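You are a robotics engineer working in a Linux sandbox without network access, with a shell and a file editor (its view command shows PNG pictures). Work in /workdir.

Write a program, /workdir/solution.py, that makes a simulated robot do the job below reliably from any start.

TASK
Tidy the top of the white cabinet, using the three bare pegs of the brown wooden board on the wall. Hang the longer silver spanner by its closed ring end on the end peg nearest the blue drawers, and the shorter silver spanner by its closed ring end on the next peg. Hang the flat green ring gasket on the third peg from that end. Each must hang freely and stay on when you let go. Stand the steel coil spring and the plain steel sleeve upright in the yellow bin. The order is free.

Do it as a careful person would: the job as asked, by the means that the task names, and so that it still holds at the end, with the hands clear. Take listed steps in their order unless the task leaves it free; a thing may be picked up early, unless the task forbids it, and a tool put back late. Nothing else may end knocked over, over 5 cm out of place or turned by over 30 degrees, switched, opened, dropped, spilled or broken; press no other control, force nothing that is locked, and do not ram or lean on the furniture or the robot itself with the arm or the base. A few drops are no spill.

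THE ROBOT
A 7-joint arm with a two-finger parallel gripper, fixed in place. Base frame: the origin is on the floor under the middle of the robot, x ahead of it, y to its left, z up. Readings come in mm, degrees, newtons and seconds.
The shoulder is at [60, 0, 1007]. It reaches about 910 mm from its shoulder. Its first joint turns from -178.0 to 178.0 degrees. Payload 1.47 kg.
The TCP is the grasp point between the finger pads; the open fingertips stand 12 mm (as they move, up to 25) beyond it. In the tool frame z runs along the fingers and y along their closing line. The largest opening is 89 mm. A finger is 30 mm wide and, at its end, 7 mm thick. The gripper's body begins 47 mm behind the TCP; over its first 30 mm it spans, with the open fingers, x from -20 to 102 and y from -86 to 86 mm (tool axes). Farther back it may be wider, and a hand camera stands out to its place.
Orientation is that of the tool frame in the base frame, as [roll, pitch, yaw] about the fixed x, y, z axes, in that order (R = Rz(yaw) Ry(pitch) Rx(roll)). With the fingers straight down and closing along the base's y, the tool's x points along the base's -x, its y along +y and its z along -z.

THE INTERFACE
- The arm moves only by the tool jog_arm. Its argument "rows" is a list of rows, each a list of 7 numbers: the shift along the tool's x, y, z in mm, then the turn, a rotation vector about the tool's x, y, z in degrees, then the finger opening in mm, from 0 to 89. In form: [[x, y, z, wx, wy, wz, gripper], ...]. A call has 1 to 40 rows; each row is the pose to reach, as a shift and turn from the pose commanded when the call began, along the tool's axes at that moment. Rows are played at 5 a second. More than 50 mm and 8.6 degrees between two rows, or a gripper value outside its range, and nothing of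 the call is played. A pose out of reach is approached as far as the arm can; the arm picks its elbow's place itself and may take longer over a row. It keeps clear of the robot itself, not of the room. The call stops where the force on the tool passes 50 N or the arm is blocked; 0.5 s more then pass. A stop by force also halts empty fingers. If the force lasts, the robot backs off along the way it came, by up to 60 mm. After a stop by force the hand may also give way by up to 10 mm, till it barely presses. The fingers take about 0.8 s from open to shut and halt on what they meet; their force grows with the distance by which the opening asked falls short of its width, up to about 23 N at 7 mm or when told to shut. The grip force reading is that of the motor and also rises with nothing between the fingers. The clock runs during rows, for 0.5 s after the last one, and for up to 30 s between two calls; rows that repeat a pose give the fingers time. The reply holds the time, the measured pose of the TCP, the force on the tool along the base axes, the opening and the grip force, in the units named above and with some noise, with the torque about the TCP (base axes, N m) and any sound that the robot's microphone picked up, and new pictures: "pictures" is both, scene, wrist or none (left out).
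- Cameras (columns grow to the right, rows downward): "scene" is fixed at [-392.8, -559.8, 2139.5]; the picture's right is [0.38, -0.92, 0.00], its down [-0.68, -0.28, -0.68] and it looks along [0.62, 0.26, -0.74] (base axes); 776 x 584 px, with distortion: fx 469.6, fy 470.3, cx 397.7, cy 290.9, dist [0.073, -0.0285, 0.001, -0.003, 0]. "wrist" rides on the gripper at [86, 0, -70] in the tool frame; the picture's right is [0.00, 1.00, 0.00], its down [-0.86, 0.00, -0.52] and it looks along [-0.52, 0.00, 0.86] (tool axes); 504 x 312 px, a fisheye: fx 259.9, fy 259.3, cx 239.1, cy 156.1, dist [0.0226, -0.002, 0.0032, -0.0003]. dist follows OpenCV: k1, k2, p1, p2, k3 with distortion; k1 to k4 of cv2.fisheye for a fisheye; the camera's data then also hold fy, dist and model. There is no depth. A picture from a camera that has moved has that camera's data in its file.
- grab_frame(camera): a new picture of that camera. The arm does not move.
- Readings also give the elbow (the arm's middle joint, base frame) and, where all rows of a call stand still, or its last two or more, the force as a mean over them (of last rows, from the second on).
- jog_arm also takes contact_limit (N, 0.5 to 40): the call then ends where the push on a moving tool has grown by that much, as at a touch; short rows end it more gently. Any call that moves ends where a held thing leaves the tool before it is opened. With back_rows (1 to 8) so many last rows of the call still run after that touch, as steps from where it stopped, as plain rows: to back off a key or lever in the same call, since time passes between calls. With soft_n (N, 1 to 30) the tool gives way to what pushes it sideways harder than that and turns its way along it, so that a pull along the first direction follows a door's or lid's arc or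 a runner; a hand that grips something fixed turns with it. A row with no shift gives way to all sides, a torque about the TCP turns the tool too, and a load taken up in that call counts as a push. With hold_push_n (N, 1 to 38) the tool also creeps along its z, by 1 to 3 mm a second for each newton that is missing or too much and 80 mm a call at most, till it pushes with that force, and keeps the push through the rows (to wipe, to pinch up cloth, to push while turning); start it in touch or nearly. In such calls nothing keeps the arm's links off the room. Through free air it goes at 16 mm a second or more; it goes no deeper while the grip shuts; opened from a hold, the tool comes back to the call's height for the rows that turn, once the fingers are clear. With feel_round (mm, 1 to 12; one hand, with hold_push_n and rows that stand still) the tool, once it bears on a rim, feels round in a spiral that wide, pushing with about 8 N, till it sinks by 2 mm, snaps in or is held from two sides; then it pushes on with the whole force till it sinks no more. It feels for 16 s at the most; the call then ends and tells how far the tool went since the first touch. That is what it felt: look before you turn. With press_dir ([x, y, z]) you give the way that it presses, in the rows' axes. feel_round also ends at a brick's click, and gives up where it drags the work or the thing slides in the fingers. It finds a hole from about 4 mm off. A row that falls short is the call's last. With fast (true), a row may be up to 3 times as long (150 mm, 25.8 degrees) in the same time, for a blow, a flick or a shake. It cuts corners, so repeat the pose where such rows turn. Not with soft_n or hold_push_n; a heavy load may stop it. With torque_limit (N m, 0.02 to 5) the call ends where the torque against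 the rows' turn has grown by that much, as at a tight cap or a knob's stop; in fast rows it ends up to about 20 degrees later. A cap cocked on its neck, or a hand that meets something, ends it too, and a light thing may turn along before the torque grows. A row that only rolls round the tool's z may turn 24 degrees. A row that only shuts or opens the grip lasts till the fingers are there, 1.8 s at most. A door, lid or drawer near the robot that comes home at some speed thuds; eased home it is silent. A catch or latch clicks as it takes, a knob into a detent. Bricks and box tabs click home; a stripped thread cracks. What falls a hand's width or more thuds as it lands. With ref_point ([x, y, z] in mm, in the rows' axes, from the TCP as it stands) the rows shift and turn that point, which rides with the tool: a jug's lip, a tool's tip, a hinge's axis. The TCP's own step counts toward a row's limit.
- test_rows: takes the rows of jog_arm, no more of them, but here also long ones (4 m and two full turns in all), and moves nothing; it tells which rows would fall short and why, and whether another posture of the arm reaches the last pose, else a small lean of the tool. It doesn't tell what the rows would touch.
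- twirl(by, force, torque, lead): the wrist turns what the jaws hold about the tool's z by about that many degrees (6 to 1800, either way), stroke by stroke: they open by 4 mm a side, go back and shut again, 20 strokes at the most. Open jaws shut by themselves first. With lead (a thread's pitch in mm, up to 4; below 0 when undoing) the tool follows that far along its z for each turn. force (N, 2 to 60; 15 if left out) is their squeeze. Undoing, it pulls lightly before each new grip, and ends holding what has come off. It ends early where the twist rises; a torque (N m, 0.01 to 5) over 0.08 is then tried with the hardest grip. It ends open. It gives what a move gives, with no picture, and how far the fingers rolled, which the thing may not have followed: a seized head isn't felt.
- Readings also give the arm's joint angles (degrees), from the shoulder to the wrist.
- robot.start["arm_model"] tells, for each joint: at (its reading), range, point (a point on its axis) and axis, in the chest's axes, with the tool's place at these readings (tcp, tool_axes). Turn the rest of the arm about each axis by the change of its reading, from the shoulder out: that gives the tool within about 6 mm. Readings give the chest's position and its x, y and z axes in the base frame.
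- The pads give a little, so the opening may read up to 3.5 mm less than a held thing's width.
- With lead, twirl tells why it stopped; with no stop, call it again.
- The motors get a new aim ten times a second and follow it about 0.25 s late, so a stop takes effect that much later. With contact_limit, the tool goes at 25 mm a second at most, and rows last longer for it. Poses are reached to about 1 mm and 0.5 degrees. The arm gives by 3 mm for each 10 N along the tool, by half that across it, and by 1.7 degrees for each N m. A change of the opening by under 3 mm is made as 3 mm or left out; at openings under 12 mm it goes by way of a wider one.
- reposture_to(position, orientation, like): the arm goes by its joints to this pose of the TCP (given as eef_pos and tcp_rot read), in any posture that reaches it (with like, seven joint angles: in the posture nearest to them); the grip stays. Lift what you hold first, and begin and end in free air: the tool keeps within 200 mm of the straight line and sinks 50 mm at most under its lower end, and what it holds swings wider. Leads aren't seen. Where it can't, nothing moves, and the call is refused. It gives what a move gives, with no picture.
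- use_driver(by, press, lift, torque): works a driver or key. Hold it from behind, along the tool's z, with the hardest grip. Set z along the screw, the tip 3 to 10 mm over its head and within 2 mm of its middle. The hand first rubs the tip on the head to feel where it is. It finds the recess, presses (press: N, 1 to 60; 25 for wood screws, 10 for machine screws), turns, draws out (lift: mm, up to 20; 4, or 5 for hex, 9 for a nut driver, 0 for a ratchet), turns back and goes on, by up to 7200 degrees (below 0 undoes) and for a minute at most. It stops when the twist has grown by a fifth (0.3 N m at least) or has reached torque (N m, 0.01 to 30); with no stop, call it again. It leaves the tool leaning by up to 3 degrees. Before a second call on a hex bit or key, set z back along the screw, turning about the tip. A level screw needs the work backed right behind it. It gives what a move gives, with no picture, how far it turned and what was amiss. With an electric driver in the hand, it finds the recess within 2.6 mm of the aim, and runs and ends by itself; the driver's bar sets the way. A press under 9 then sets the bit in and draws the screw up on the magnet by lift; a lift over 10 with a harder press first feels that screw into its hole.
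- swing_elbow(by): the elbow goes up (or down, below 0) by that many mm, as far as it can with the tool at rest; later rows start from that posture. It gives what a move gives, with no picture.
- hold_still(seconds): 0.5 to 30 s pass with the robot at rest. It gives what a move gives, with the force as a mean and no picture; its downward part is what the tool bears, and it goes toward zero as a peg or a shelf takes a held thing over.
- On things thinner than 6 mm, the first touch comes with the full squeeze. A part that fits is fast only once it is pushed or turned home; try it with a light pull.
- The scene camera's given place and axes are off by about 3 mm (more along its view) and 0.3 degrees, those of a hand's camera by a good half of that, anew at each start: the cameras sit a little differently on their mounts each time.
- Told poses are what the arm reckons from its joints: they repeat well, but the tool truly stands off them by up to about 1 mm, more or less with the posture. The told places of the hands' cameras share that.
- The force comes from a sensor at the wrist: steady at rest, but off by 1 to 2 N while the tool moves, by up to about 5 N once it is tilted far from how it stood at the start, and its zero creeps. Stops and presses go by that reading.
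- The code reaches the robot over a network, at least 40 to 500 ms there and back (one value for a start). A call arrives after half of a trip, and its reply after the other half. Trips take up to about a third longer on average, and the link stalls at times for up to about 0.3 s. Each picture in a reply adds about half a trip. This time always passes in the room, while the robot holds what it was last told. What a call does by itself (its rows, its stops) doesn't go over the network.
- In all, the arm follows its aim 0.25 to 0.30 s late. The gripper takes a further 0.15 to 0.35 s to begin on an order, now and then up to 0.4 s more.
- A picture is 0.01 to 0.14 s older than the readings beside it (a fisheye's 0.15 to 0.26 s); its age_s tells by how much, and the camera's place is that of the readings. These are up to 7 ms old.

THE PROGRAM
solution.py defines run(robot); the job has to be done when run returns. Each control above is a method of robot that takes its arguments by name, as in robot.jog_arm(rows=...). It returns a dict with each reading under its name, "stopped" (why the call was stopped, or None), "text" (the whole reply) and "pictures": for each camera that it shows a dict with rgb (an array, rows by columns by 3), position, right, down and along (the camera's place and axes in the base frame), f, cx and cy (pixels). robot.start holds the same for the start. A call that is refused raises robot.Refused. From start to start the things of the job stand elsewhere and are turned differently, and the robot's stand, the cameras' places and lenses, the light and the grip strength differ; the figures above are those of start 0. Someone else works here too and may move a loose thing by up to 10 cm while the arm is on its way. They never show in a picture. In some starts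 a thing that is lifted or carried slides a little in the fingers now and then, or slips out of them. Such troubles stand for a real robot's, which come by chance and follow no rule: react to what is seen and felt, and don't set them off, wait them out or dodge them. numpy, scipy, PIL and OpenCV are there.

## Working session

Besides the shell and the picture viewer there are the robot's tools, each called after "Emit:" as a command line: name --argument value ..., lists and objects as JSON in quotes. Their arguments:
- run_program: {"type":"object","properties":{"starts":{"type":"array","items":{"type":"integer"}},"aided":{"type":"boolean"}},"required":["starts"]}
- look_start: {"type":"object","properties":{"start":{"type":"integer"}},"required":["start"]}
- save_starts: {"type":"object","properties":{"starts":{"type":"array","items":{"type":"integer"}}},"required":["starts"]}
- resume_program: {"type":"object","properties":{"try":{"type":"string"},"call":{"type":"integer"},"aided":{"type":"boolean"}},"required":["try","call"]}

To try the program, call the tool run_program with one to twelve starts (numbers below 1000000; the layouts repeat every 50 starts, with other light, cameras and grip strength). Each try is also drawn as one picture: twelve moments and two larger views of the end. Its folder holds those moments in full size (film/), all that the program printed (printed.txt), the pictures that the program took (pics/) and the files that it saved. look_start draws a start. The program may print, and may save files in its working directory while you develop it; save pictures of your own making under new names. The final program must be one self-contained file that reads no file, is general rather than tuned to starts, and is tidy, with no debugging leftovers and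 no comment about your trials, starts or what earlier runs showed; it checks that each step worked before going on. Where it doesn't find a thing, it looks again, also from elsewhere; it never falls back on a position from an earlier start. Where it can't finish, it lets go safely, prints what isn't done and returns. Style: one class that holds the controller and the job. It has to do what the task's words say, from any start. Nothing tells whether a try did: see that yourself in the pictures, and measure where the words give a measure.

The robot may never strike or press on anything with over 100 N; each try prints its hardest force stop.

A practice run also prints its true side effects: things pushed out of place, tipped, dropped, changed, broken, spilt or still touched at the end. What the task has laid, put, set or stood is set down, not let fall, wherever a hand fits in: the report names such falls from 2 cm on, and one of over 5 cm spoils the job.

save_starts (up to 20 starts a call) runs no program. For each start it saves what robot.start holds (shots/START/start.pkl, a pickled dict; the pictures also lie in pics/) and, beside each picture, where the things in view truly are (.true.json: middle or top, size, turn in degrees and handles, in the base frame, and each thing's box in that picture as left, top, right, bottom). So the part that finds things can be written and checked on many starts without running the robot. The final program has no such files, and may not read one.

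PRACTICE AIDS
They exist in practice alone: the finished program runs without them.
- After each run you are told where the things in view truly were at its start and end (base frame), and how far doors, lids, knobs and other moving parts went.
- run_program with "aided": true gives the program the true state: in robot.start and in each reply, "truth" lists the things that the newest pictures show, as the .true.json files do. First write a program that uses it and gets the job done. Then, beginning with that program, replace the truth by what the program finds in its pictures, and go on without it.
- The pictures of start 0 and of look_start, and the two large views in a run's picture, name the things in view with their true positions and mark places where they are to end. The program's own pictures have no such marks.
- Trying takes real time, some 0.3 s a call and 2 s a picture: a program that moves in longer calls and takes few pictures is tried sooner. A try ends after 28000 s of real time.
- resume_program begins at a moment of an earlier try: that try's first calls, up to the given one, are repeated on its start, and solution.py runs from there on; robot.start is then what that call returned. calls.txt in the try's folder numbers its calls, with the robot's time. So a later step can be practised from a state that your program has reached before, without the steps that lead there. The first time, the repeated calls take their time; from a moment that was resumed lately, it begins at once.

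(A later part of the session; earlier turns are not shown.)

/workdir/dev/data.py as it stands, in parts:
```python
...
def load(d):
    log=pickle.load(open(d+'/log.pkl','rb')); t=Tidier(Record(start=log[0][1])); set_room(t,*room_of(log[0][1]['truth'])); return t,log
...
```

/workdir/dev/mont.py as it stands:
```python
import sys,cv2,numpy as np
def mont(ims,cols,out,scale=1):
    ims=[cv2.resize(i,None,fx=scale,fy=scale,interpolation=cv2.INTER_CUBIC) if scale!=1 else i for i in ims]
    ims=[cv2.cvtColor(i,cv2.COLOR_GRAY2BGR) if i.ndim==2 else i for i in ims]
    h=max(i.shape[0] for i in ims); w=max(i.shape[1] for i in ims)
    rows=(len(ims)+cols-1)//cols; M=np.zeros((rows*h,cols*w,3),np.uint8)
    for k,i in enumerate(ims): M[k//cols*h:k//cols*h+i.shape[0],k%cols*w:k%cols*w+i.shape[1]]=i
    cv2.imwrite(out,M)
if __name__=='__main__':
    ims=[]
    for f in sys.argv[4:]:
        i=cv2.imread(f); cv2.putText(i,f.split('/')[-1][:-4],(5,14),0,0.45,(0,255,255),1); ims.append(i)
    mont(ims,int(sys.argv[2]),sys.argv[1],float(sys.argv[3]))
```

```bash
cd /workdir; cat src/e_plan.py src/f_job.py
```

```text
    # ---------------------------------------------------------------- choosing holds and places

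    @staticmethod
    def thing_balls(thing):
        """Balls that fill a thing, in its own frame."""
        if thing.kind == "tube":
            ring = heading(np.arange(0, 360, 30))
            levels = [(thing.foot, 4)] + [(thing.outer, z) for z in np.linspace(14, thing.height - 4, 5)]
            return np.vstack([np.column_stack([(radius - 4) * ring + UP * z, np.full(12, 4.5)])
                              for radius, z in levels])
        ring = np.column_stack([(thing.outer - 3) * heading(np.arange(0, 360, 15)) + UP * 3, np.full(24, 4)])
        if thing.kind == "gasket":
            return ring
        return np.vstack([ring, ring - (thing.span, 0, 0, 0), capsule((0, 0, 3), (-thing.span, 0, 3), 8)])

    def hold_of(self, thing, offset, frame, width, cost=0.0, final=True):
        """A hold is the tool's pose in a thing's frame. A final one also serves to put the thing away."""
        balls = placed(self.thing_balls(thing), -offset @ frame, frame.T)
        return Record(offset=offset, frame=frame, width=width, opening=round(width + 16), balls=balls, cost=cost,
                      final=final, lying=False)

    def lying_hold(self, thing, tilt, roll):
        """A hold on a lying tube. Unless the hand can stand the tube up by it, it can only lay it elsewhere."""
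        frame, lying = leaning(0, tilt) @ turn(UP, roll), tilt > (45 if roll else 75)
        if abs(roll) == 90:
            spot, depth, width = thing.height / 2, fingertip(thing.height) - 4, thing.height
        elif tilt > 135:
            spot, depth, width = 12, 14, 2 * thing.foot
        else:
            spot, depth, width = thing.height - 20, 14, thing.width
        hold = self.hold_of(thing, UP * spot - frame[:, 2] * depth, frame, width,
                            abs(tilt - 65) / 10 + PARKING_COST * lying, not lying and not roll)
        hold.lying = lying
        return hold

    def holds(self, thing):
        """The ways to hold a thing."""
        found = []

        def add(spot, azimuth, tilt, on_pad, cost, final):
            frame = leaning(azimuth, tilt)
            found.append(self.hold_of(thing, spot - frame @ on_pad, frame, thing.width, cost, final))

        if thing.kind == "tube":
            for tilt, (below_top, on_pad, cost) in product((12, 22, 29, 35, 40, 45, 50, 56, 65), UPRIGHT_HOLDS):
                add(UP * (thing.height - below_top), 0, tilt, on_pad, cost + tilt / 8, True)
            return found + [self.lying_hold(thing, *angles) for angles in LYING_HOLDS if thing.tilt]
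        tip = UP * fingertip(thing.width + 16)
        corner = tip - 15 * X
        if thing.kind == "gasket":
            for side, tilt in product((-1, 1), (0, 12, 24)):
                add(Y * side * (thing.inner + thing.outer - 3) / 2, 0, tilt, corner if tilt else tip,
                    0.3 * tilt, tilt == 0)
            return found
        add(-X * thing.hold, 0, 0, tip, 0, True)
        for off, azimuth, tilt in product((0, -20, 20), (0, 180), (0, 10, 20, 30, 40)):
            add(-X * (thing.balance + off), azimuth, tilt, corner if tilt else tip, 0.3 * tilt + abs(off) / 5, False)
        return found

    def placings(self, thing, at, yaws, merit=0.0):
        """A thing's frames at a spot, with their merits. A round thing can be taken as turned in any way."""
        radial = bearing(at - self.base_at - self.base_axes @ self.pivots[0])
        if thing.kind == "tube":
            return [(at, turn(UP, radial + off), merit - abs(off) / 30) for off in yaws]
        return [(at, turn(UP, yaw), merit) for yaw in yaws]

    def resting(self, thing):
        """The placings of a thing where it is. A lying tube may be taken as rolled, and the spring from either end."""
        if not thing.tilt:
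            yaws = {"tube": (0, -10, 10, -20, 20, -30, 30, -40, 40, -55, 55), "gasket": range(0, 360, 30),
                    "spanner": [thing.yaw]}
            return self.placings(thing, thing.at, yaws[thing.kind])
        axes = axes_of(thing)
        ends = [(thing.at, axes), (thing.at + axes[:, 2] * thing.height, axes * (1, -1, -1))]
        return [(at, frame @ turn(UP, roll), -abs(roll) / 15) for at, frame in ends[:1 + (thing is self.spring)]
                for roll in range(-70, 71, 10)]

    def bin_placings(self, thing):
        """Places in the bin, with the less merit the more they take from what is still to go in."""
        axes, other = turn(UP, self.bin.yaw), self.spring if thing is self.sleeve else self.sleeve
        spots = np.array([self.bin.at + axes @ (along, across, BIN.wall)
                          for along, across in product((-58, -30, 0, 30, 58), (-28, 0, 28))])
        placings = [self.placings(thing, at, (0, -15, 15, -30, 30, -45, 45)) for at in spots]
        if other.done:
            return sum(placings, [])
        hopes = np.zeros(len(spots))
        for hold in filter(lambda hold: hold.final, self.holds(other)):
            for option in self.options(other, hold, sum(placings, []), 2):
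                spot = np.argmin(np.linalg.norm(spots - option.at, axis=1))
                hopes[spot] = max(hopes[spot], option.hope)
        found = []
        for at, turned in zip(spots, placings):
            left = hopes - 0.6 * np.maximum(85 - np.linalg.norm(spots - at, axis=1), 0)
            found += [(at, frame, merit + left.max() - hopes.max()) for at, frame, merit in turned]
        return found

    def options(self, thing, hold, placings, slack):
        """The tool's poses for a hold at these placings, best first, with the merit that each may hope for."""
        prisms, hand = self.obstacles([thing.name, "top"]), hand_balls(hold.opening)
        parts, found = (hand, hold.balls - (0, 0, 0, slack)), []
        for at, axes, merit in placings:
            pose = at + axes @ hold.offset, axes @ hold.frame
            stretch = np.linalg.norm(self.wrist(pose)) - REACH
            if stretch < 0 and (thing.kind != "tube" or pose[0][2] + (hand @ (*pose[1][2], -1.5)).min()
                                > self.floor(at) + LEAST_GAP):
                found.append(Record(thing=thing, hold=hold, at=at, axes=axes, pose=pose, parts=parts, prisms=prisms,
                                    merit=merit - hold.cost, hope=GOOD_GAP - 3 - 0.25 * max(stretch + 25, 0),
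                                    gap=GOOD_GAP))
        for balls in parts:
            for option, gap in zip(found, self.hand_gap([o.pose for o in found], balls, prisms) if found else ()):
                option.gap = min(gap, option.gap)
            found = [option for option in found if option.gap >= LEAST_GAP]
        for option in found:
            option.hope += option.merit + 2 * option.gap
        return sorted(found, key=lambda option: -option.hope)

    def way_out(self, option):
        """The roomiest path up and back from an option's pose into the open, told from its far end, and its gap."""
        at, frame = option.pose
        back = -option.axes[:, 0] if option.thing.kind == "tube" and option.axes[2, 2] > 0.5 else -X
        shifts = np.array([[UP * up + back * away for away in range(0, 241, 12)] for up in range(10, 101, 10)])
        poses = [(at + shift, frame) for shift in shifts.reshape(-1, 3)]
        gap = np.min([self.hand_gap(poses, balls, option.prisms) for balls in option.parts], 0).reshape(shifts.shape[:2])
        toll = np.where(gap < LEAST_GAP, np.inf, np.maximum(2 * GOOD_GAP - gap, 0) ** 3 / 100 + 1)
        toll += (shifts @ back) * (100 - shifts[..., 2]) / 20000
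        cost, before = {(0, 0): toll[0, 0]}, {}
        for cell in list(np.ndindex(toll.shape))[1:]:
            near = [(cell[0] - up, cell[1] - away) for up, away in ((1, 1), (1, 0), (0, 1))]
            before[cell] = min(near, key=lambda other: cost.get(other, np.inf))
            cost[cell] = cost.get(before[cell], np.inf) + toll[cell]
        cells = [min((cell for cell in cost if cell[0] == len(toll) - 1), key=lambda cell: cost[cell] + 5 * toll[cell])]
        if np.isinf(cost[cells[0]]):
            return None, 0
        while cells[-1] in before:
            cells.append(before[cells[-1]])
        points = np.array([at + shifts[cell] for cell in cells] + [at])
        corners = [True, *(np.abs(np.diff(points, 2, axis=0)).sum(1) > 1), True]
        return [(point, frame) for point in points[corners]], min(option.gap, *(gap[cell] for cell in cells))

    def best_way(self, options, tries=5):
        """The best of the options, with its path and the posture to start it from; None if none has both."""
        best = None
        for count, option in enumerate(options[:4 * tries]):
            if best and (option.hope - 1 < best.merit or count >= tries):
                break
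            path, gap = self.way_out(option)
            if not path or best and option.hope - 1 - 2 * (option.gap - gap) < best.merit:
                continue
            posture = self.best_posture(path, self.obstacles([option.thing.name]))
            if posture and (not best or option.merit + 2 * gap + posture.merit > best.merit):
                best = Record(**{**vars(option), "path": path, "joints": posture.joints,
                                 "merit": option.merit + 2 * gap + posture.merit})
        return best

    def ways_to_take(self, thing, hold):
        return self.options(thing, hold, self.resting(thing), 11 if thing.tilt else 6)

    def way_to_thread(self, thing, hold, starts=None):
        """The way that takes a held ring over its peg's lip, round the bend and along the shank.

        The tighter the ring is, the more it leans to the lip.
        """
        ring, axes = (UP * thing.height / 2 - hold.offset) @ hold.frame, hold.frame.T @ leaning(0, 0)
        tip, prisms = self.tips[thing.peg], self.obstacles([("peg", thing.peg), thing.name])
        bend, low = tip + LIP_WAY * PEG_LIP, UP * max(thing.inner - 16, 0)
        best = None
        for rank, pitch in enumerate((24, 20, 16) if thing.inner < 10 else (20, 14, 8, 3)):
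            course = ((tip - LIP_WAY * 24, pitch), (tip - LIP_WAY * 9, pitch), (bend + UP * 0.5, pitch),
                      (bend + Y * 12, pitch), (bend + Y * 30, 3))
            frames = [facing_board(angle) @ axes.T for _, angle in course]
            path = [(at - low - frame @ ring, frame) for (at, _), frame in zip(course, frames)]
            posture = self.best_posture(path if starts is None else [self.pose] + path, prisms, starts)
            if posture and (not best or 2 * GOOD_GAP + posture.merit - 1.5 * rank > best.merit):
                best = Record(path=path, joints=posture.joints, merit=2 * GOOD_GAP + posture.merit - 1.5 * rank)
            if best and best.merit > 3 * GOOD_GAP - 6:
                break
        return best

    def way_to_park(self, thing, hold, final_hold, source):
        """The way to set a thing down in the open, where it can be taken anew by the final hold.

        A tube that can't be stood up by this hold is laid so that it can be by the next.
        """
        placings, final_hold = [], self.lying_hold(thing, 65, 0) if hold.lying else final_hold
        for x, y in product(range(-140, 141, 40), range(-1120, -639, 40)):
            at = np.array([x, y, TOP])
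            if thing.kind == "spanner":
                turned = self.placings(thing, at, [yaw for yaw in thing.yaw + np.arange(-90, 91, 30)
                                                   if on_top(at - thing.span * heading(yaw))])
            elif hold.lying:
                turned = [(at + UP * thing.foot, axes @ turn(Y, thing.lying), merit)
                          for _, axes, merit in self.placings(thing, at, range(-150, 181, 30))]
            else:
                turned = self.placings(thing, at, (0, -30, 30, -60, 60, -90, 90))
            placings += [(at, axes, merit - np.linalg.norm(at - source) / 60) for at, axes, merit in turned]
        again = {id(option.axes): option for option in self.options(thing, final_hold, placings, -15)
                 if option.gap == GOOD_GAP}
        options = [option for option in self.options(thing, hold, placings, -15) if id(option.axes) in again]
        ways = []
        for option in options[:40]:
            both = self.best_way([option]), self.best_way([again[id(option.axes)]])
            if all(both):
                ways.append((min(both[0].merit + hold.cost, both[1].merit + final_hold.cost), both[0]))
                if ways[-1][0] > EASY or len(ways) > 10:
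                    break
        return max(ways, key=lambda entry: entry[0])[1] if ways else None

    def plan(self, thing):
        """How to take a thing: by a final hold if that is roomy enough, or else to park it first. None if it can't."""
        holds = self.holds(thing)
        placings = self.bin_placings(thing) if thing.kind == "tube" else None
        options = {}
        for number, hold in enumerate(holds):
            options["take", number] = self.ways_to_take(thing, hold)
            options["finish", number] = placings and hold.final and self.options(thing, hold, placings, 2)

        def hope(step, number):
            if step == "finish" and not placings:
                return 3 * GOOD_GAP if holds[number].final else -np.inf
            return options[step, number][0].hope if options[step, number] else -np.inf

        @cache
        def merit(step, number):
            if step == "finish" and not placings:
                way = self.way_to_thread(thing, holds[number])
            else:
                way = self.best_way(options[step, number])
            return way.merit if way else -np.inf

        def best(*steps):
            most, chosen = -np.inf, None
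            for hoped, number in sorted(((min(hope(step, n) for step in steps), n) for n in range(len(holds))),
                                        reverse=True):
                if hoped - 2 > most and all(merit(step, number) > most for step in steps):
                    most, chosen = min(merit(step, number) for step in steps), holds[number]
            return most, chosen

        direct, hold = best("take", "finish")
        if direct < EASY:
            (taking, first), (finishing, final) = best("take"), best("finish")
            staged = min(taking, finishing) - PARKING_COST
            if staged > direct and self.way_to_park(thing, first, final, thing.at):
                return Record(thing=thing, hold=first, later=final, merit=staged)
        return Record(thing=thing, hold=hold, later=None, merit=direct) if hold else None

    def next_plan(self, things):
        """The plan for the first thing that is easy to do, or else the best one."""
        plans = []
        for thing in things:
            plans.append(self.plan(thing))
            if plans[-1] and plans[-1].merit > EASY - 6 * (thing.kind != "tube"):
                return plans[-1]
        return max(filter(None, plans), key=lambda plan: plan.merit, default=None)

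    # ---------------------------------------------------------------- taking and setting down

    def renewed_path(self, way, at, axes):
        """The path of a way once its place has been seen anew, checked from where the arm stands."""
        for option in self.options(way.thing, way.hold, [(at, axes, 0)], 11 if way.thing.tilt else 6):
            path = self.way_out(option)[0]
            if (path and self.hand_gap(in_steps([self.pose, path[0]], 10, 8), option.parts[0],
                                       option.prisms).min() >= LEAST_GAP
                    and self.best_posture([self.pose] + path, self.obstacles([way.thing.name]), self.joints[None])):
                return path
        return [(point + at - way.at, frame) for point, frame in way.path]

    def go_in(self, path, heights, watch):
        """Follows a path down to each of some heights above its end, and calls watch there. The way back is noted."""
        steps = in_steps([self.pose] + path, 10, 8)
        self.way_back = [self.pose] + steps
        for height in heights:
            count = next(n for n, (at, _) in enumerate(steps, 1) if at[2] < path[-1][0][2] + height + 5)
            if self.jog(steps[:count], feel=8):
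                self.stale = True
                raise Setback("the hand touched something on its way in")
            steps = steps[count - 1:]
            watch()

    def back_out(self):
        """Takes the noted way back into the open, from the part of it where the hand is."""
        if self.way_back:
            nearest = np.argmin([np.linalg.norm(at - self.pose[0]) for at, _ in self.way_back])
            self.jog(self.way_back[:max(nearest, 1)][::-1])
            self.way_back = []

    def take(self, plan):
        """Picks a thing up by the planned hold and lifts it into the open."""
        thing, hold = plan.thing, plan.hold
        way = self.best_way(self.ways_to_take(thing, hold))

        shifted, turned = (way.at - thing.at) @ axes_of(thing), axes_of(thing).T @ way.axes

        def placing():
            return thing.at + axes_of(thing) @ shifted, axes_of(thing) @ turned

        self.travel(way.joints)
        self.grip(hold.opening)
        self.see_again(thing)
        self.go_in(self.renewed_path(way, *placing()), (50, 10), lambda: self.see_again(thing))
        source, axes = placing()
        at, frame = source + axes @ hold.offset, axes @ hold.frame
        if thing.kind == "tube":
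            if self.jog([(at, frame)], feel=6):
                raise Setback(f"the fingers touched something beside the {thing.name}")
        else:
            self.jog([(at + UP * 8, frame)])
            if not self.jog([(at - UP * 5, frame)], step=2.5, feel=4) or self.pose[0][2] > at[2] + 3.5:
                raise Setback(f"the fingertips did not meet the top beside the {thing.name}")
        width = self.grip(0, press=6 * (thing.kind != "tube"))
        if abs(width - hold.width) > 5:
            self.grip(hold.opening)
            raise Setback(f"the fingers shut to {width:.0f} mm at the {thing.name}")
        self.load = Record(thing=thing, hold=hold, first_hold=hold, later=plan.later, width=width,
                           source=(source, axes, 0), tries=0)
        thing.at = None
        self.back_out()
        if thing.kind == "tube" and not thing.tilt:
            self.see_slide(self.look(at_load=True))
        elif thing.kind != "tube" and not plan.later:
            self.see_load(self.look(at_load=True))

    def set_down(self, way, height, watch):
        """Lowers the load, from the height on gently, till the surface bears it; lets go and draws back."""
        thing, (at, frame) = way.thing, way.path[-1]
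        self.travel(way.joints)
        watch()
        self.go_in(way.path, (height,), watch)
        if not self.jog([(at + UP * 10, frame), (at - UP * 30, frame)], step=2.5, feel=3):
            raise Setback(f"the {thing.name} met nothing where it was to stand")
        self.load = None
        thing.at, thing.yaw = way.at, bearing(way.axes[:, 1]) - 90
        thing.tilt = thing.lying if way.axes[2, 2] < 0.5 else 0.0
        self.grip(way.hold.opening)
        self.back_out()

    def park(self):
        """Sets the load down in the open, or else where it was taken from."""
        thing, hold, source = self.load.thing, self.load.hold, self.load.source
        way = (self.way_to_park(thing, hold, self.load.later or self.load.first_hold, self.pose[0])
               or self.best_way(self.options(thing, hold, [source], 6)))
        if not way:
            raise Setback(f"no free spot was found for the {thing.name}")
        self.set_down(way, 45 if thing.kind == "tube" else 20, lambda: None)
        self.see_again(thing, 25)

    def stand_in_bin(self):
        def watch():
            view = self.look(at_load=True)
            self.see_slide(view)
            self.see_again(self.bin, 12, self.past_load(view))

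        thing = self.load.thing
        way = self.bin.at is not None and self.best_way(self.options(thing, self.load.hold, self.bin_placings(thing), 2))
        if not way:
            raise Setback(f"no clear way leads into the bin with the {thing.name}")
        self.set_down(way, 20, watch)
        thing.done = True
        self.confirm([thing])

    # ---------------------------------------------------------------- hanging

    def aim_at_peg(self, with_tip):
        """The path that threads the load from here, by how its ring and the peg's tip are seen to lie."""
        thing, view = self.load.thing, self.look(at_load=True)
        if not self.see_load(view):
            raise Setback(f"the ring of the {thing.name} is not seen in the hand")
        if with_tip:
            self.see_tip(view, thing.peg)
        way = self.way_to_thread(thing, self.load.hold, self.joints[None])
        if not way:
            raise Setback(f"the arm can't thread the {thing.name} from where it stands")
        return way.path

    def hang(self):
        """Threads the load's ring onto its peg, lowers it till the peg bears it, lets go and draws back."""
        thing = self.load.thing
        way = self.way_to_thread(thing, self.load.hold)
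        if not way:
            raise Setback(f"the arm can't bring the {thing.name} to its peg")
        self.travel(way.joints)
        self.settle(self.aim_at_peg(False)[0])
        path = self.aim_at_peg(True)
        self.way_back = path[:1] + in_steps(path, 4, 8)
        self.settle(path[1])
        if self.jog(path[2:], step=4, feel=5):
            raise Setback(f"the {thing.name} caught on its peg")
        if not self.shift(-UP * (min(thing.inner, 16) + 2), step=2, feel=2):
            raise Setback(f"the peg did not bear the {thing.name}")
        hold, self.load, self.way_back = self.load.hold, None, []
        thing.at, thing.done = self.tips[thing.peg] + (0, 45, -11 - thing.inner), True
        self.grip(hold.opening)
        self.shift(-Y * 110, step=20)
        self.confirm([thing])

    # ---------------------------------------------------------------- the job

    def put_away(self):
        self.load.tries += 1
        if self.load.later or self.load.tries > 3:
            self.park()
        elif self.load.thing.kind == "tube":
            self.stand_in_bin()
        else:
            self.hang()

    def take_next(self):
        left = [thing for thing in self.things if not thing.done]
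        plan = self.next_plan([thing for thing in left if thing.at is not None
                               and (thing.kind != "tube" or self.bin.at is not None)])
        self.vain_surveys = 0 if plan else self.vain_surveys + 1
        if not plan:
            raise Setback(f"the {left[0].name} is " + ("not found" if left[0].at is None else "out of the hand's reach"))
        self.take(plan)

    def tidy(self):
        """Works till all is seen to be done, and tells whether it was. After a setback the top is surveyed anew."""
        setbacks = 0
        for _ in range(4 * MOST_SETBACKS):
            try:
                self.back_out()
                if self.stale:
                    self.survey()
                if self.load:
                    self.put_away()
                elif not all(thing.done for thing in self.things):
                    self.take_next()
                else:
                    self.confirm(self.things)
                    return True
            except Setback as setback:
                print(f"Setback: {setback}.")
                self.stale = self.stale or not self.load
                setbacks += 1
                if setbacks == MOST_SETBACKS or self.vain_surveys == MOST_VAIN_SURVEYS:
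                    break
        return False

    def let_go(self):
        """Brings the hand into the open and sets down what it holds."""
        for _ in range(3):
            try:
                self.back_out()
                if self.load:
                    self.park()
            except Setback as setback:
                print(f"Setback: {setback}.")

    def run(self):
        try:
            self.find_room()
            finished = self.tidy()
        except Setback as setback:
            print(f"Setback: {setback}.")
            finished = False
        self.let_go()
        for thing in self.things:
            if not thing.done:
                print(f"Not done: the {thing.name} is not " + ("in the bin." if thing.kind == "tube" else "on its peg."))
        print("All is done." if finished else "The job could not be seen through.")


def run(robot):
    Tidier(robot).run()
```

```bash
cd /workdir; cat dev/traced.py; cat dev/showlog.py; ls runs/017_start5; sed -n 100,116p runs/017_start5/calls.txt | cut -c1-260
```

```text
"""Runs the real program and logs; truth, if given, is only logged and compared."""
import sys,os,time,pickle,traceback; sys.path.insert(0,'/workdir/dev')
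os.environ['OMP_NUM_THREADS']='1'
from off import *
from lib import room_of
np.set_printoptions(precision=1,suppress=True,linewidth=200)
def stack(): return '>'.join(f.name for f in traceback.extract_stack() if f.filename.endswith('main.py') and f.name not in('run','tidy','call','put_away','take_next','<lambda>','<genexpr>','<listcomp>'))
class Proxy:
    def __init__(s,robot,t): s._r,s._t=robot,t
    def __getattr__(s,n): return getattr(s._r,n)
    def grab_frame(s,**kw):
        r=s._r.grab_frame(**kw); s._t.keep(r); return r
class Traced(Tidier):
    def __init__(s,robot):
        s.log=[('start',robot.start,None)]; s.out=open('calls.log','w'); s.truth={}; s.first={}; super().__init__(Proxy(robot,s))
        s.room=room_of(robot.start['truth']) if 'truth' in robot.start else None
    def note(s,*a): print(*a,file=s.out,flush=True)
    def call(s,control,**kw):
        t0=time.time()
        try: return super().call(control,**kw)
        except s.robot.Refused as e: s.note('REFUSED',str(e)[:100]); raise
        finally:
            r=s.reading; s.log.append((stack(),r,s.state()))
            if control!='hold_still' or r['stopped']: s.note(len(s.log)-1,stack(),control[:3],len(kw.get('rows',())),'t',r['time'],'at',s.pose[0],'q',np.round(r['joint angles']).astype(int),'F',r['force'],'w',r['gripper_width'],r['stopped'] or '',r.get('sound') or '','real %.1f'%(time.time()-t0))
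    def keep(s,r):
        s.log.append((stack(),{**s.reading,**r},s.state())); s.note(len(s.log)-1,stack(),list(r['pictures']))
        for k,n in NAMES.items():
            for x in r.get('truth',[]):
                if x['name']==n:
                    old=s.truth.get(k); s.truth[k]=x
                    if old and not (s.load and s.load.thing is getattr(s,k)) and not s.first.pop(k,0) and np.linalg.norm(np.subtract(old['centre'],x['centre']))>8: s.note('   TRUTH moved',k,old['centre'],x['centre'],'tilt',x['tilt'])
        if s.load: s.first[[k for k in NAMES if getattr(s,k) is s.load.thing][0]]=1
    def state(s): return dict(base_at=s.base_at.copy(),base_axes=s.base_axes.copy(),mount=s.mount.copy(),clutter=list(s.clutter),load=s.load and (s.load.thing.name,s.load.hold.offset,s.load.hold.frame),things={x.name:(None if x.at is None else np.array(x.at),x.yaw) for x in s.things+[s.bin]},tilts={x.name:x.tilt for x in s.things},done={x.name:x.done for x in s.things})
    def fit(s,*a,**k):
        v,sc=super().fit(*a,**k); st=stack()
        if 'locate' not in st: s.note('   fit',st,'%.2f'%sc,v)
        return v,sc
    def locate(s,th,views,*a):
        f=super().locate(th,views,*a); k=[k for k in NAMES if getattr(s,k) is th][0]
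        err=''
        if k in s.truth and th.kind=='tube':
            x=s.truth[k]; c=s.base_at+s.base_axes@np.array(x['centre']); mid=f.at+turn(UP,f.yaw)@turn(Y,f.tilt)[:,2]*th.height/2
            err=f"tilt {f.tilt:.0f}/{x['tilt']} err {mid-c}"+(f" {(f.yaw-x['yaw']-bearing(s.base_axes[:,0]))%180-90:.0f}" if f.tilt else '')
        elif k in s.truth: T=true_pose(s,k,s.truth[k]); err=f'err {f.at-T[0]}'+(f' {(f.yaw-T[1]+180)%360-180:.1f}' if th.kind in('spanner','bin') else '')
        s.note('   locate',stack(),k,len(views),'%.2f'%f.score,f.at,'%.0f'%f.yaw,err); return f
    def see_slide(s,v):
        th=s.load.thing; k=[k for k in NAMES if getattr(s,k) is th][0]; x=s.truth.get(k); at,fr=s.pose; ax=fr@s.load.hold.frame.T
        if x: s.note('   slide true',(s.base_at+s.base_axes@np.array(x['centre'])-at)@ax+s.load.hold.offset-UP*th.height/2,'tilt',x['tilt'])
        super().see_slide(v)
    def take(s,p):
        s.note('PLAN',p.thing.name,'tilt %.0f'%np.degrees(np.arccos(np.clip(-p.hold.frame[2,2],-1,1)))+('e' if abs(p.hold.frame[2,1])>.5 else 'f' if p.hold.frame[1,1]>0 else ''),'LYING' if p.thing.tilt else '','cost %.0f'%p.hold.cost,'merit %.0f'%p.merit,'park' if p.later else ''); super().take(p)
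    def save(s): pickle.dump(s.log,open('log.pkl','wb'))
import main
def run(robot,cls=Traced):
    s=cls(robot); t0=time.time()
    def say(*a): print(*a,f'[{len(s.log)}]'); s.note('SAY',*a)
    main.print=say
    try: s.run()
    finally: s.save(); print('real %.0fs robot %.0fs calls %d'%(time.time()-t0,s.reading['time'],len(s.log)))
import sys,pickle,cv2; sys.path.insert(0,'/workdir/dev')
from mont import mont
import glob
def L(run):
    run=str(run); a,*b=run.split('_')
    return pickle.load(open(glob.glob(f'/workdir/runs/{int(a):03d}_start{b[0] if b else "*"}')[0]+'/log.pkl','rb'))
if __name__=='__main__':
    log=L(sys.argv[1]); lo,hi=int(sys.argv[2]),int(sys.argv[3]); pat=sys.argv[4] if len(sys.argv)>4 else ''
    ims=[]
    for k,(tag,r,st) in enumerate(log):
        if lo<=k<=hi and 'wrist' in r.get('pictures',{}) and pat in tag:
            im=r['pictures']['wrist']['rgb'][...,::-1].copy(); cv2.putText(im,f'{k} {tag[:30]}',(5,305),0,0.45,(0,255,255),1); ims.append(im)
    mont(ims,3 if len(ims)<13 else 4,'/tmp/m.png',1)
calls.log
calls.txt
film
film.png
log.pkl
pics
printed.txt
solution.py
100 179.2 s hold_still
101 179.3 s grab_frame
102 180.4 s jog_arm
103 182.2 s jog_arm
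104 185.2 s jog_arm
105 188.1 s jog_arm
106 189.3 s hold_still
107 189.5 s grab_frame
108 192.4 s reposture_to
109 193.9 s reposture_to
110 195.1 s reposture_to
111 198.4 s jog_arm
112 200.3 s reposture_to
113 201.4 s hold_still
114 201.7 s grab_frame
115 203.6 s reposture_to
116 205.7 s reposture_to
```

```bash
cd /workdir; grep -n "left the fingers" -B14 -A1 runs/017_start5/calls.log | cut -c1-260 | head -60
```

```text
104-99 take>go_in>see_again>look ['wrist']
105-   locate take>go_in>see_again gasket 1 0.60 [ -20.1 -884.4  900. ] 0 err [-0.1  0.5  0. ]
106-100 take>go_in>jog jog 5 t 177.9 at [ -19.6 -843.5  932.7] q [-30  -2   2 125   0  57 -28] F [0.1, -0.1, -0.1] w 43.6   real 1.7
107-102 take>go_in>see_again>look ['wrist']
108-   locate take>go_in>see_again gasket 1 0.62 [ -20.1 -884.2  900. ] 0 err [-0.1  0.7  0. ]
109-103 take>jog jog 1 t 180.4 at [ -20.5 -843.   931.2] q [-30  -2   2 126   0  57 -27] F [0.1, -0.2, 0.0] w 43.6   real 0.7
110-104 take>jog jog 6 t 182.2 at [ -20.  -843.3  923.9] q [-30  -2   2 126   0  56 -28] F [0.0, 0.1, 0.7] w 43.6 stopped in row 6: the force on the tool changed by as much as was asked; the commanded pose now lies on the row's line, as far along as the tool g
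111-105 take>grip jog 8 t 185.2 at [ -18.7 -842.8  925.2] q [-30  -2   2 126   0  55 -28] F [0.7, 1.3, 5.3] w 25.9   real 2.9
112-106 take>back_out>jog jog 11 t 188.1 at [ -21.8 -843.7 1020. ] q [-30  -6   1 115   0  71 -28] F [0.2, -0.2, -0.4] w 25.9   real 4.2
113-108 take>look ['wrist']
114-   fit take>see_load 0.56 [-0.9 -1.2  1.8  0.1]
115-109 hang>travel>sweep>sweep rep 0 t 192.4 at [  -4.1 -549.6 1104.3] q [  1 -27   3 127  18  62 -30] F [-0.2, 0.1, -0.7] w 25.9   real 3.5
116-110 hang>travel>sweep>sweep rep 0 t 193.9 at [-165.6 -341.9 1179.3] q [ 30 -47   6 138  36  54 -33] F [-0.2, -0.2, -0.6] w 25.9   real 2.1
117-111 hang>travel>sweep rep 0 t 195.1 at [-172.7 -309.4 1216.3] q [ 35 -43   6 132  36  52 -33] F [-0.7, -0.4, -0.3] w 0.0 the held thing left the tool; the commanded pose is now the measured one  real 1.4
118:SAY Setback: the ring gasket left the fingers.
119-112 survey>grip jog 4 t 198.4 at [-172.6 -310.4 1214.4] q [ 35 -43   6 132  36  52 -33] F [-0.5, 0.2, -0.3] w 88.8   real 3.0
--
147-141 take>see_again>look ['wrist']
148-   locate take>see_again sleeve 1 0.43 [ 223.9 -737.9  900. ] 0 tilt 0/0 err [1.2 1.1 0. ]
149-142 take>go_in>jog jog 13 t 250.1 at [ 140.5 -738.7 1025. ] q [-20  -4   8 126  19  25 -27] F [0.2, 0.1, -0.4] w 59.5   real 3.9
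150-144 take>go_in>see_again>look ['wrist']
151-   locate take>go_in>see_again sleeve 1 0.48 [ 222.8 -738.4  900. ] 0 tilt 0/0 err [0.1 0.5 0. ]
152-145 take>go_in>jog jog 8 t 255.2 at [ 192.8 -738.4  980.3] q [-18   9   9 119  16  19 -25] F [0.1, -0.1, -0.5] w 59.5   real 3.1
153-147 take>go_in>see_again>look ['wrist']
154-   locate take>go_in>see_again sleeve 1 0.40 [ 222.  -738.6  900. ] 0 tilt 0/0 err [-0.7  0.3  0. ]
155-148 take>jog jog 1 t 258.4 at [ 215.3 -738.6  970.1] q [-17  13   8 114  13  18 -22] F [0.3, -0.1, -0.7] w 59.5   real 1.4
156-149 take>grip jog 4 t 260.6 at [ 215.3 -738.8  970.9] q [-17  13   8 114  13  19 -22] F [1.5, 0.3, -0.6] w 42.8   real 2.5
157-150 take>back_out>jog jog 24 t 266.1 at [  45.5 -740.4 1069.8] q [-20 -24   4 137  20  35 -30] F [0.4, -0.1, -3.9] w 42.8   real 7.2
158-152 take>look ['wrist']
159-   slide true [ 2.  -0.1  0.1] tilt 1
160-153 stand_in_bin>set_down>travel>sweep rep 0 t 269.9 at [   7.6 -980.1 1087.4] q [-50  -8   4 119  31  43 -17] F [0.4, 0.0, -0.5] w 27.1 the held thing left the tool; the commanded pose is now the measured one  real 4.0
161:SAY Setback: the sleeve left the fingers.
162-154 survey>grip jog 4 t 272.4 at [   8.  -979.2 1087.4] q [-50  -8   4 119  31  43 -17] F [0.5, -0.2, -0.5] w 88.8   real 5.4
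```

```bash
cd /workdir; for s in 8 13; do echo == $s; grep -n "left the fingers" -B7 -A1 runs/017_start$s/calls.log | cut -c1-230 | head -$((s==8?22:22)); done
```

```text
== 8
106-   fit hang>aim_at_peg>see_load 0.54 [ 0.8 -0.2  1.5  2.8]
107-101 hang>settle>jog jog 1 t 167.6 at [-129.3 -150.2 1379.6] q [ -3   3  -1  73  50  62 -56] F [0.0, -0.2, -1.3] w 15.3   real 1.0
108-103 hang>aim_at_peg>look ['wrist']
109-   fit hang>aim_at_peg>see_load 0.53 [ 0.4 -0.1  0.4  3.1]
110-   fit hang>aim_at_peg>see_tip 0.45 [-130.2  -85.1 1415.6]
111-104 hang>settle>jog jog 2 t 170.0 at [-129.9 -139.2 1369.7] q [ -2   4   0  74  49  61 -56] F [0.0, 0.0, -1.4] w 15.3   real 1.3
112-105 hang>jog jog 23 t 175.2 at [-130.4  -64.8 1334. ] q [  0   7   6  86  82  40 -86] F [0.0, -0.1, -0.7] w 0.0 stopped in row 23: the held thing left the tool; the commanded pose is now the measured one  real 5.1
113:SAY Setback: the shorter spanner left the fingers.
114-106 back_out>jog jog 27 t 181.4 at [-129.6 -149.8 1380.5] q [ -3   4  -1  72  49  63 -55] F [0.3, 0.0, -0.6] w 0.0   real 5.6
--
151-141 take>jog jog 1 t 243.1 at [-105.8 -852.5  931.7] q [-70  -5  -4 128  -1  57 -29] F [0.0, 0.0, 0.0] w 44.1   real 0.6
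152-142 take>jog jog 6 t 244.9 at [-106.  -853.5  923.8] q [-70  -4  -4 129   0  55 -29] F [-0.3, 0.3, 0.7] w 44.1 stopped in row 6: the force on the tool changed by as much as was asked; the commanded pose now lies on the row's l
153-143 take>grip jog 8 t 248.0 at [-104.8 -852.7  925.1] q [-70  -4  -4 129   0  55 -29] F [0.2, 1.0, 7.2] w 25.2   real 3.1
154-144 take>back_out>jog jog 11 t 250.8 at [-105.6 -852.5 1020.7] q [-69  -9  -5 118  -1  72 -28] F [-0.3, 0.0, -0.5] w 25.2   real 4.0
155-146 take>look ['wrist']
156-   fit take>see_load 0.50 [-3.   1.   1.9  0. ]
157-147 hang>travel>sweep>sweep rep 0 t 253.8 at [ -27.6 -625.7 1138.3] q [-45 -18  -2 114   9  67 -27] F [0.6, 1.7, 1.3] w 5.7 the held thing left the tool; the commanded pose is now the measured one  real 2.6
158:SAY Setback: the ring gasket left the fingers.
159-148 survey>grip jog 4 t 256.3 at [ -27.  -629.3 1137.3] q [-46 -18  -1 114   7  67 -26] F [-0.3, 0.0, -0.3] w 88.5   real 2.0
== 13
71-68 take>jog jog 6 t 122.0 at [ -57.3 -759.8  924.7] q [-118  -44   81  123   46   72  126] F [-0.1, -0.2, 0.8] w 32.0 stopped in row 6: the force on the tool changed by as much as was asked; the commanded pose now lies on the r
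72-69 take>grip jog 8 t 125.0 at [ -56.3 -760.2  925.3] q [-118  -44   81  123   46   72  126] F [-1.0, 1.6, 6.9] w 15.2   real 3.3
73-70 take>back_out>jog jog 12 t 128.1 at [ -57.1 -759.6 1022.5] q [-116  -41   71  112   38   85  130] F [0.4, 0.0, -0.9] w 15.2   real 3.7
74-72 take>look ['wrist']
75-   fit take>see_load 0.61 [ 0.4 -0.6  1.5 -0.5]
76-73 hang>travel>sweep>sweep rep 0 t 132.7 at [  -8.7 -408.2 1277.5] q [-39 -25  34 100  47  74  33] F [1.3, 0.9, -1.1] w 15.2   real 3.5
77-74 hang>travel>sweep>sweep rep 0 t 134.7 at [ -64.5 -267.9 1357.6] q [  3 -12  19  83  37  73 -16] F [1.9, -0.6, -0.4] w 0.0 the held thing left the tool; the commanded pose is now the measured one  real 2.3
78:SAY Setback: the shorter spanner left the fingers.
79-75 survey>grip jog 4 t 137.3 at [ -66.6 -264.9 1357. ] q [  3 -12  19  83  37  73 -16] F [1.0, 0.6, 0.1] w 88.4   real 1.6
--
111-106 take>go_in>jog jog 5 t 197.8 at [ -66.2 -864.4  933.3] q [-39   6   4 116   0  59 -35] F [0.3, -0.2, -0.1] w 43.6   real 1.6
112-108 take>go_in>see_again>look ['wrist']
113-   locate take>go_in>see_again gasket 1 0.55 [ -66.8 -905.4  900. ] 0 err [1.4 0.3 0. ]
114-109 take>jog jog 1 t 200.2 at [ -67.1 -863.6  931.1] q [-39   6   4 116   0  58 -35] F [0.4, 0.3, 0.1] w 43.6   real 0.8
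115-110 take>jog jog 6 t 202.1 at [ -66.6 -864.5  923.6] q [-39   6   4 117   0  56 -34] F [0.2, 0.4, 0.5] w 43.6 stopped in row 6: the force on the tool changed by as much as was asked; the commanded pose now lies on the row's li
116-111 take>grip jog 8 t 205.5 at [ -65.2 -863.7  924.8] q [-38   6   4 117  -1  57 -34] F [0.6, 2.7, 4.6] w 26.0   real 3.7
117-112 take>back_out>jog jog 11 t 208.1 at [ -67.5 -864.7 1020.2] q [-38   2   3 106   0  72 -35] F [0.1, -0.1, 0.0] w 0.0 stopped in row 11: the held thing left the tool; the commanded pose is now the measured one  real 3.5
118:SAY Setback: the ring gasket left the fingers.
119-113 back_out>jog jog 1 t 209.1 at [ -67.2 -863.6 1023.2] q [-38   2   3 106   0  72 -35] F [0.8, 0.0, 0.0] w 0.0   real 0.9
--
201-   locate take>go_in>see_again sleeve 1 0.47 [ 216.2 -623.6  900. ] 0 tilt 0/0 err [1.6 1.9 0. ]
202-190 take>go_in>jog jog 8 t 350.2 at [ 196.4 -623.8  981. ] q [ -6  17   2 108  -1  20   1] F [0.2, 0.8, 0.7] w 60.0   real 5.3
```

```bash
cd /workdir; grep -l "left the fingers" runs/*/calls.log; grep -h "left the fingers" -B1 runs/01[3-6]*/calls.log | cut -c1-170
```

```text
runs/016_start13/calls.log
runs/016_start14/calls.log
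runs/016_start5/calls.log
runs/016_start8/calls.log
runs/017_start13/calls.log
runs/017_start5/calls.log
runs/017_start8/calls.log
104 take>back_out>jog jog 11 t 180.9 at [ -67.4 -863.7  962.2] q [-13   4 -22 113   2  63 -36] F [0.4, 0.3, -0.3] w 0.0 stopped in row 5: the held thing left the tool; th
SAY Setback: the ring gasket left the fingers.
--
231 survey>look_down>face>travel>sweep rep 0 t 418.4 at [  -7.9 -696.  1128.3] q [-16 -32  -2 142  52  26 -64] F [0.2, 0.8, 0.2] w 11.6 the held thing left the tool; the 
SAY Setback: the coil spring left the fingers.
--
168 take>back_out>jog jog 26 t 290.9 at [  185.1 -1014.3   994.2] q [-84  46  -3  63  18  33 -24] F [-0.2, -0.2, -0.4] w 30.4 stopped in row 8: the held thing left the to
SAY Setback: the coil spring left the fingers.
--
107 take>back_out>jog jog 11 t 186.8 at [ -21.  -842.7  963. ] q [-30  -4   2 122   0  62 -28] F [0.3, -0.1, -0.2] w 0.0 stopped in row 5: the held thing left the tool; t
SAY Setback: the ring gasket left the fingers.
--
174 take>back_out>jog jog 24 t 302.1 at [ 100.3 -718.8 1030. ] q [ -9 -13   0 135   0  23   0] F [0.7, -0.3, -0.5] w 27.6 stopped in row 16: the held thing left the tool;
SAY Setback: the sleeve left the fingers.
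--
218 stand_in_bin>set_down>travel>sweep rep 0 t 378.0 at [   33.9 -1059.1  1069.4] q [-29   4 -15 108   4  36  16] F [-3.5, -2.9, -4.7] w 25.6 the held thing left the tool
SAY Setback: the coil spring left the fingers.
--
258 take>back_out>jog jog 12 t 443.7 at [  82.9 -936.9 1039.7] q [-30   4  -1 108   0  46   0] F [0.6, -0.3, -0.9] w 30.0 stopped in row 12: the held thing left the tool;
SAY Setback: the coil spring left the fingers.
--
95 park>set_down>jog jog 13 t 162.5 at [ -13.3 -686.2  929.7] q [-52   3   2 120   0  57 -27] F [-0.3, 0.0, 0.5] w 0.0 stopped in row 7: the held thing left the tool; the
SAY Setback: the shorter spanner left the fingers.
--
160 take>back_out>jog jog 11 t 271.7 at [-107.3 -850.9 1020.3] q [-72 -10  -2 118   0  71 -28] F [-0.3, -0.3, 0.2] w 0.0 stopped in row 11: the held thing left the tool; 
SAY Setback: the ring gasket left the fingers.
--
229 back_out>jog jog 16 t 384.6 at [ 141.5 -926.3 1031.9] q [-68  18  -4 100  30  28 -42] F [0.0, -0.3, -0.4] w 15.9 stopped in row 9: the held thing left the tool; the c
SAY Setback: the coil spring left the fingers.
--
268 take>back_out>jog jog 33 t 462.4 at [ 236.6 -707.8 1025.7] q [-49  23   0  96 -70  20  83] F [0.0, -0.7, -0.1] w 17.1 stopped in row 12: the held thing left the tool;
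SAY Setback: the sleeve left the fingers.
--
307 take>back_out>jog jog 22 t 534.2 at [ 146.6 -739.1 1025.3] q [-28   9 -30 115  85  24 -96] F [0.3, -0.3, -0.7] w 29.1 stopped in row 15: the held thing left the tool;
SAY Setback: the sleeve left the fingers.
```

```bash
cd /workdir; cat dev/inhand.py; cat dev/data.py; ls runs | tr '\n' ' '; python - <<'E'
import pickle
log=pickle.load(open('/workdir/runs/017_start8/log.pkl','rb'))
for k in (103,104,105,106):
    print(k,log[k][0],[x for x in log[k][1].get('truth',[]) if 'span' in x['name']]); print(log[k][1]['text'][:900])
E
```

```text
import sys; sys.path.insert(0,'/workdir/dev')
from data import *
np.set_printoptions(precision=1,suppress=True,linewidth=200)
for d in sys.argv[1:]:
    log=pickle.load(open(glob.glob(f'/workdir/runs/{d}')[0]+'/log.pkl','rb'))
    print('==',d); prev=None
    for i,(tag,r,st) in enumerate(log):
        if not st: continue
        ld=st['load'] or prev; prev=st['load']
        if not ld: continue
        key={'longer spanner':'long','shorter spanner':'short','ring gasket':'gasket','sleeve':'sleeve','coil spring':'spring'}[ld[0]]
        x=[x for x in r.get('truth',[]) if x['name']==NAMES[key]]
        R=Rotation.from_euler('xyz',r['tcp_rot'],degrees=True).as_matrix()
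        if key in ('sleeve','spring'): print(i,key,tag[-40:],'t',r['time'],'w',r['gripper_width'],r['finger_force'],'z',r['eef_pos'][2],(R.T@(np.array(x[0]['centre'])-r['eef_pos']),x[0]['tilt'],x[0]['centre']) if x else None, 'PIC' if r.get('pictures') else '')
import sys,glob,pickle; sys.path.insert(0,'/workdir/dev')
from off import *
from lib import room_of
from mont import mont
def runs(*nums): return [d for n in nums for d in sorted(glob.glob(f'/workdir/runs/{n:03d}_start*'),key=lambda d:int(d.split('start')[1]))]
def load(d):
    log=pickle.load(open(d+'/log.pkl','rb')); t=Tidier(Record(start=log[0][1])); set_room(t,*room_of(log[0][1]['truth'])); return t,log
def truths(t,r): return {k:true_pose(t,k,x) for k,n in NAMES.items() for x in r.get('truth',[]) if x['name']==n}
def getview(t,entry,cam='wrist',load=None):
    t.reading=entry[1]; t.load=load; return t.view(entry[1]['pictures'][cam])
def draw(t,view,outline,at,axes,s=2,im=None,col=(0,0,255),gain=1):
    if im is None:
        im=cv2.resize(np.clip(view.rgb[...,::-1]*float(gain),0,255).astype(np.uint8),None,fx=s,fy=s,interpolation=cv2.INTER_CUBIC)
        m=cv2.resize((view.depth<1e5).astype(np.uint8),None,fx=s,fy=s,interpolation=cv2.INTER_NEAREST)
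        cv2.drawContours(im,cv2.findContours(m,cv2.RETR_LIST,cv2.CHAIN_APPROX_SIMPLE)[0],-1,(255,128,0),1)
    eye,cam=t.camera(view)
    if axes is None: axes=UP
    if axes.ndim==1: axes=aim(axes,at-eye+1e-6)
    for look,sm in outline:
        P=at+sm[:,0]@axes.T; ok=(((P-eye)*(sm[:,2]@axes.T)).sum(1)<=0)&(((P-eye)*(sm[:,3]@axes.T)).sum(1)>=0)
        u,v=pixels(view,(P[ok]-eye)@cam)
        for a,b in zip(u,v):
            if abs(a)<2000 and abs(b)<2000: cv2.circle(im,(int(((a+.5)*s-.5)*16),int(((b+.5)*s-.5)*16)),16,col,-1,cv2.LINE_AA,4)
    return im
def restore(t,st):
    t.base_at,t.base_axes,t.mount,t.clutter=st['base_at'],st['base_axes'],st['mount'],st['clutter']; by={x.name:x for x in t.things+[t.bin]}
    for k,(a,y) in st['things'].items(): by[k].at,by[k].yaw=a,y
    for k,v in st.get('tilts',{}).items(): by[k].tilt=v; by[k].done=st['done'][k]
    return by
def pics(log,cam='wrist'): return [(i,e) for i,e in enumerate(log) if i and cam in e[1].get('pictures',{})]
def rectified(t,v,at,axes,xr,yr,z,s=5):
    xs=np.arange(*xr,1/s); ys=np.arange(*yr,1/s); P=np.stack(np.meshgrid(xs,ys,[z]),-1)[:,:,0]@axes.T+at; eye,cam=t.camera(v)
    u,w=pixels(v,(P-eye)@cam); return cv2.remap(v.rgb[...,::-1].copy(),u.astype(np.float32),w.astype(np.float32),cv2.INTER_CUBIC)
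003_start3 004_start3 005_start3 006_start3 007_start3 008_start3 009_start3 010_start3 011_start3 012_start3 013_start0 013_start19 013_start4 013_start8 014_start51 014_start52 014_start55 014_start56 014_start57 014_start59 014_start60 014_start61 014_start62 014_start63 014_start64 014_start65 015_start1 015_start2 016_start10 016_start11 016_start12 016_start13 016_start14 016_start5 016_start6 016_start7 016_start8 016_start9 017_start13 017_start5 017_start6 017_start8 103 hang>aim_at_peg>look [{'name': 'twenty-two millimeter ring spanner', 'centre': [828.0, 86.0, 1267.0], 'size': [289.0, 51.0, 7.0], 'yaw': -179.0, 'tilt': 90, 'foot_top_z': [1122.0, 1411.0]}, {'name': 'fourteen millimeter ring spanner', 'centre': [668.0, 109.0, 1356.0], 'size': [196.0, 35.0, 6.0], 'yaw': -135.0, 'tilt': 66, 'foot_top_z': [1265.0, 1447.0]}]
taken
104 hang>settle>jog [{'name': 'twenty-two millimeter ring spanner', 'centre': [828.0, 86.0, 1267.0], 'size': [289.0, 51.0, 7.0], 'yaw': -179.0, 'tilt': 90, 'foot_top_z': [1122.0, 1411.0]}, {'name': 'fourteen millimeter ring spanner', 'centre': [675.0, 117.0, 1346.0], 'size': [196.0, 35.0, 6.0], 'yaw': -135.0, 'tilt': 66, 'foot_top_z': [1255.0, 1436.0]}]
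time: 170.0
eef_pos: [664.6, 105.9, 1369.7]
tcp_rot: [180.0, -62.8, 45.0]
force: [0.0, 0.0, -1.4]
wrist_torque: [0.02, -0.02, -0.02]
gripper_width: 15.3
finger_force: 19.3
joint angles: [-2.4, 4.1, -0.3, 73.5, 48.9, 60.9, -55.8]
elbow: [133.2, -3.0, 1295.1]
joints allow a turn about the tool's z of: [230.0, -120.0]
chest position: [-0.1, 0.1, 1007.0]
chest axes: [[1.0, 0.0, 0.0], [0.0, 1.0, 0.0], [0.0, 0.0, 1.0]]
105 hang>jog [{'name': 'twenty-two millimeter ring spanner', 'centre': [828.0, 86.0, 1267.0], 'size': [289.0, 51.0, 7.0], 'yaw': -179.0, 'tilt': 90, 'foot_top_z': [1122.0, 1411.0]}, {'name': 'fourteen millimeter ring spanner', 'centre': [749.0, 185.0, 1311.0], 'size': [196.0, 35.0, 6.0], 'yaw': -5.0, 'tilt': 91, 'foot_top_z': [1213.0, 1410.0]}]
time: 175.2
eef_pos: [716.8, 158.9, 1334.0]
tcp_rot: [179.7, -83.8, 45.4]
force: [0.0, -0.1, -0.7]
wrist_torque: [0.06, -0.04, -0.01]
gripper_width: 0.0
finger_force: 15.4
joint angles: [-0.3, 6.7, 5.9, 85.7, 82.3, 39.5, -86.1]
elbow: [146.0, 5.2, 1292.1]
joints allow a turn about the tool's z of: [260.0, -80.0]
chest position: [-0.1, 0.1, 1007.0]
chest axes: [[1.0, 0.0, 0.0], [0.0, 1.0, 0.0], [0.0, 0.0, 1.0]]
stopped in row 23: the held thing left the tool; the commanded pose is now the measured one
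106 back_out>jog [{'name': 'twenty-two millimeter ring spanner', 'centre': [828.0, 86.0, 1267.0], 'size': [289.0, 51.0, 7.0], 'yaw': -179.0, 'tilt': 90, 'foot_top_z': [1122.0, 1411.0]}, {'name': 'fourteen millimeter ring spanner', 'centre': [743.0, 185.0, 1311.0], 'size': [196.0, 35.0, 6.0], 'yaw': 24.0, 'tilt': 90, 'foot_top_z': [1213.0, 1409.0]}]
time: 181.4
eef_pos: [657.3, 98.2, 1380.5]
tcp_rot: [-179.6, -63.1, 44.5]
force: [0.3, 0.0, -0.6]
wrist_torque: [0.04, -0.03, -0.01]
gripper_width: 0.0
finger_force: 15.6
joint angles: [-3.4, 3.6, -0.6, 72.4, 49.2, 62.7, -55.2]
elbow: [130.9, -4.9, 1296.0]
joints allow a turn about the tool's z of: [230.0, -120.0]
chest position: [-0.1, 0.1, 1007.0]
chest axes: [[1.0, 0.0, 0.0], [0.0, 1.0, 0.0], [0.0, 0.0, 1.0]]
```

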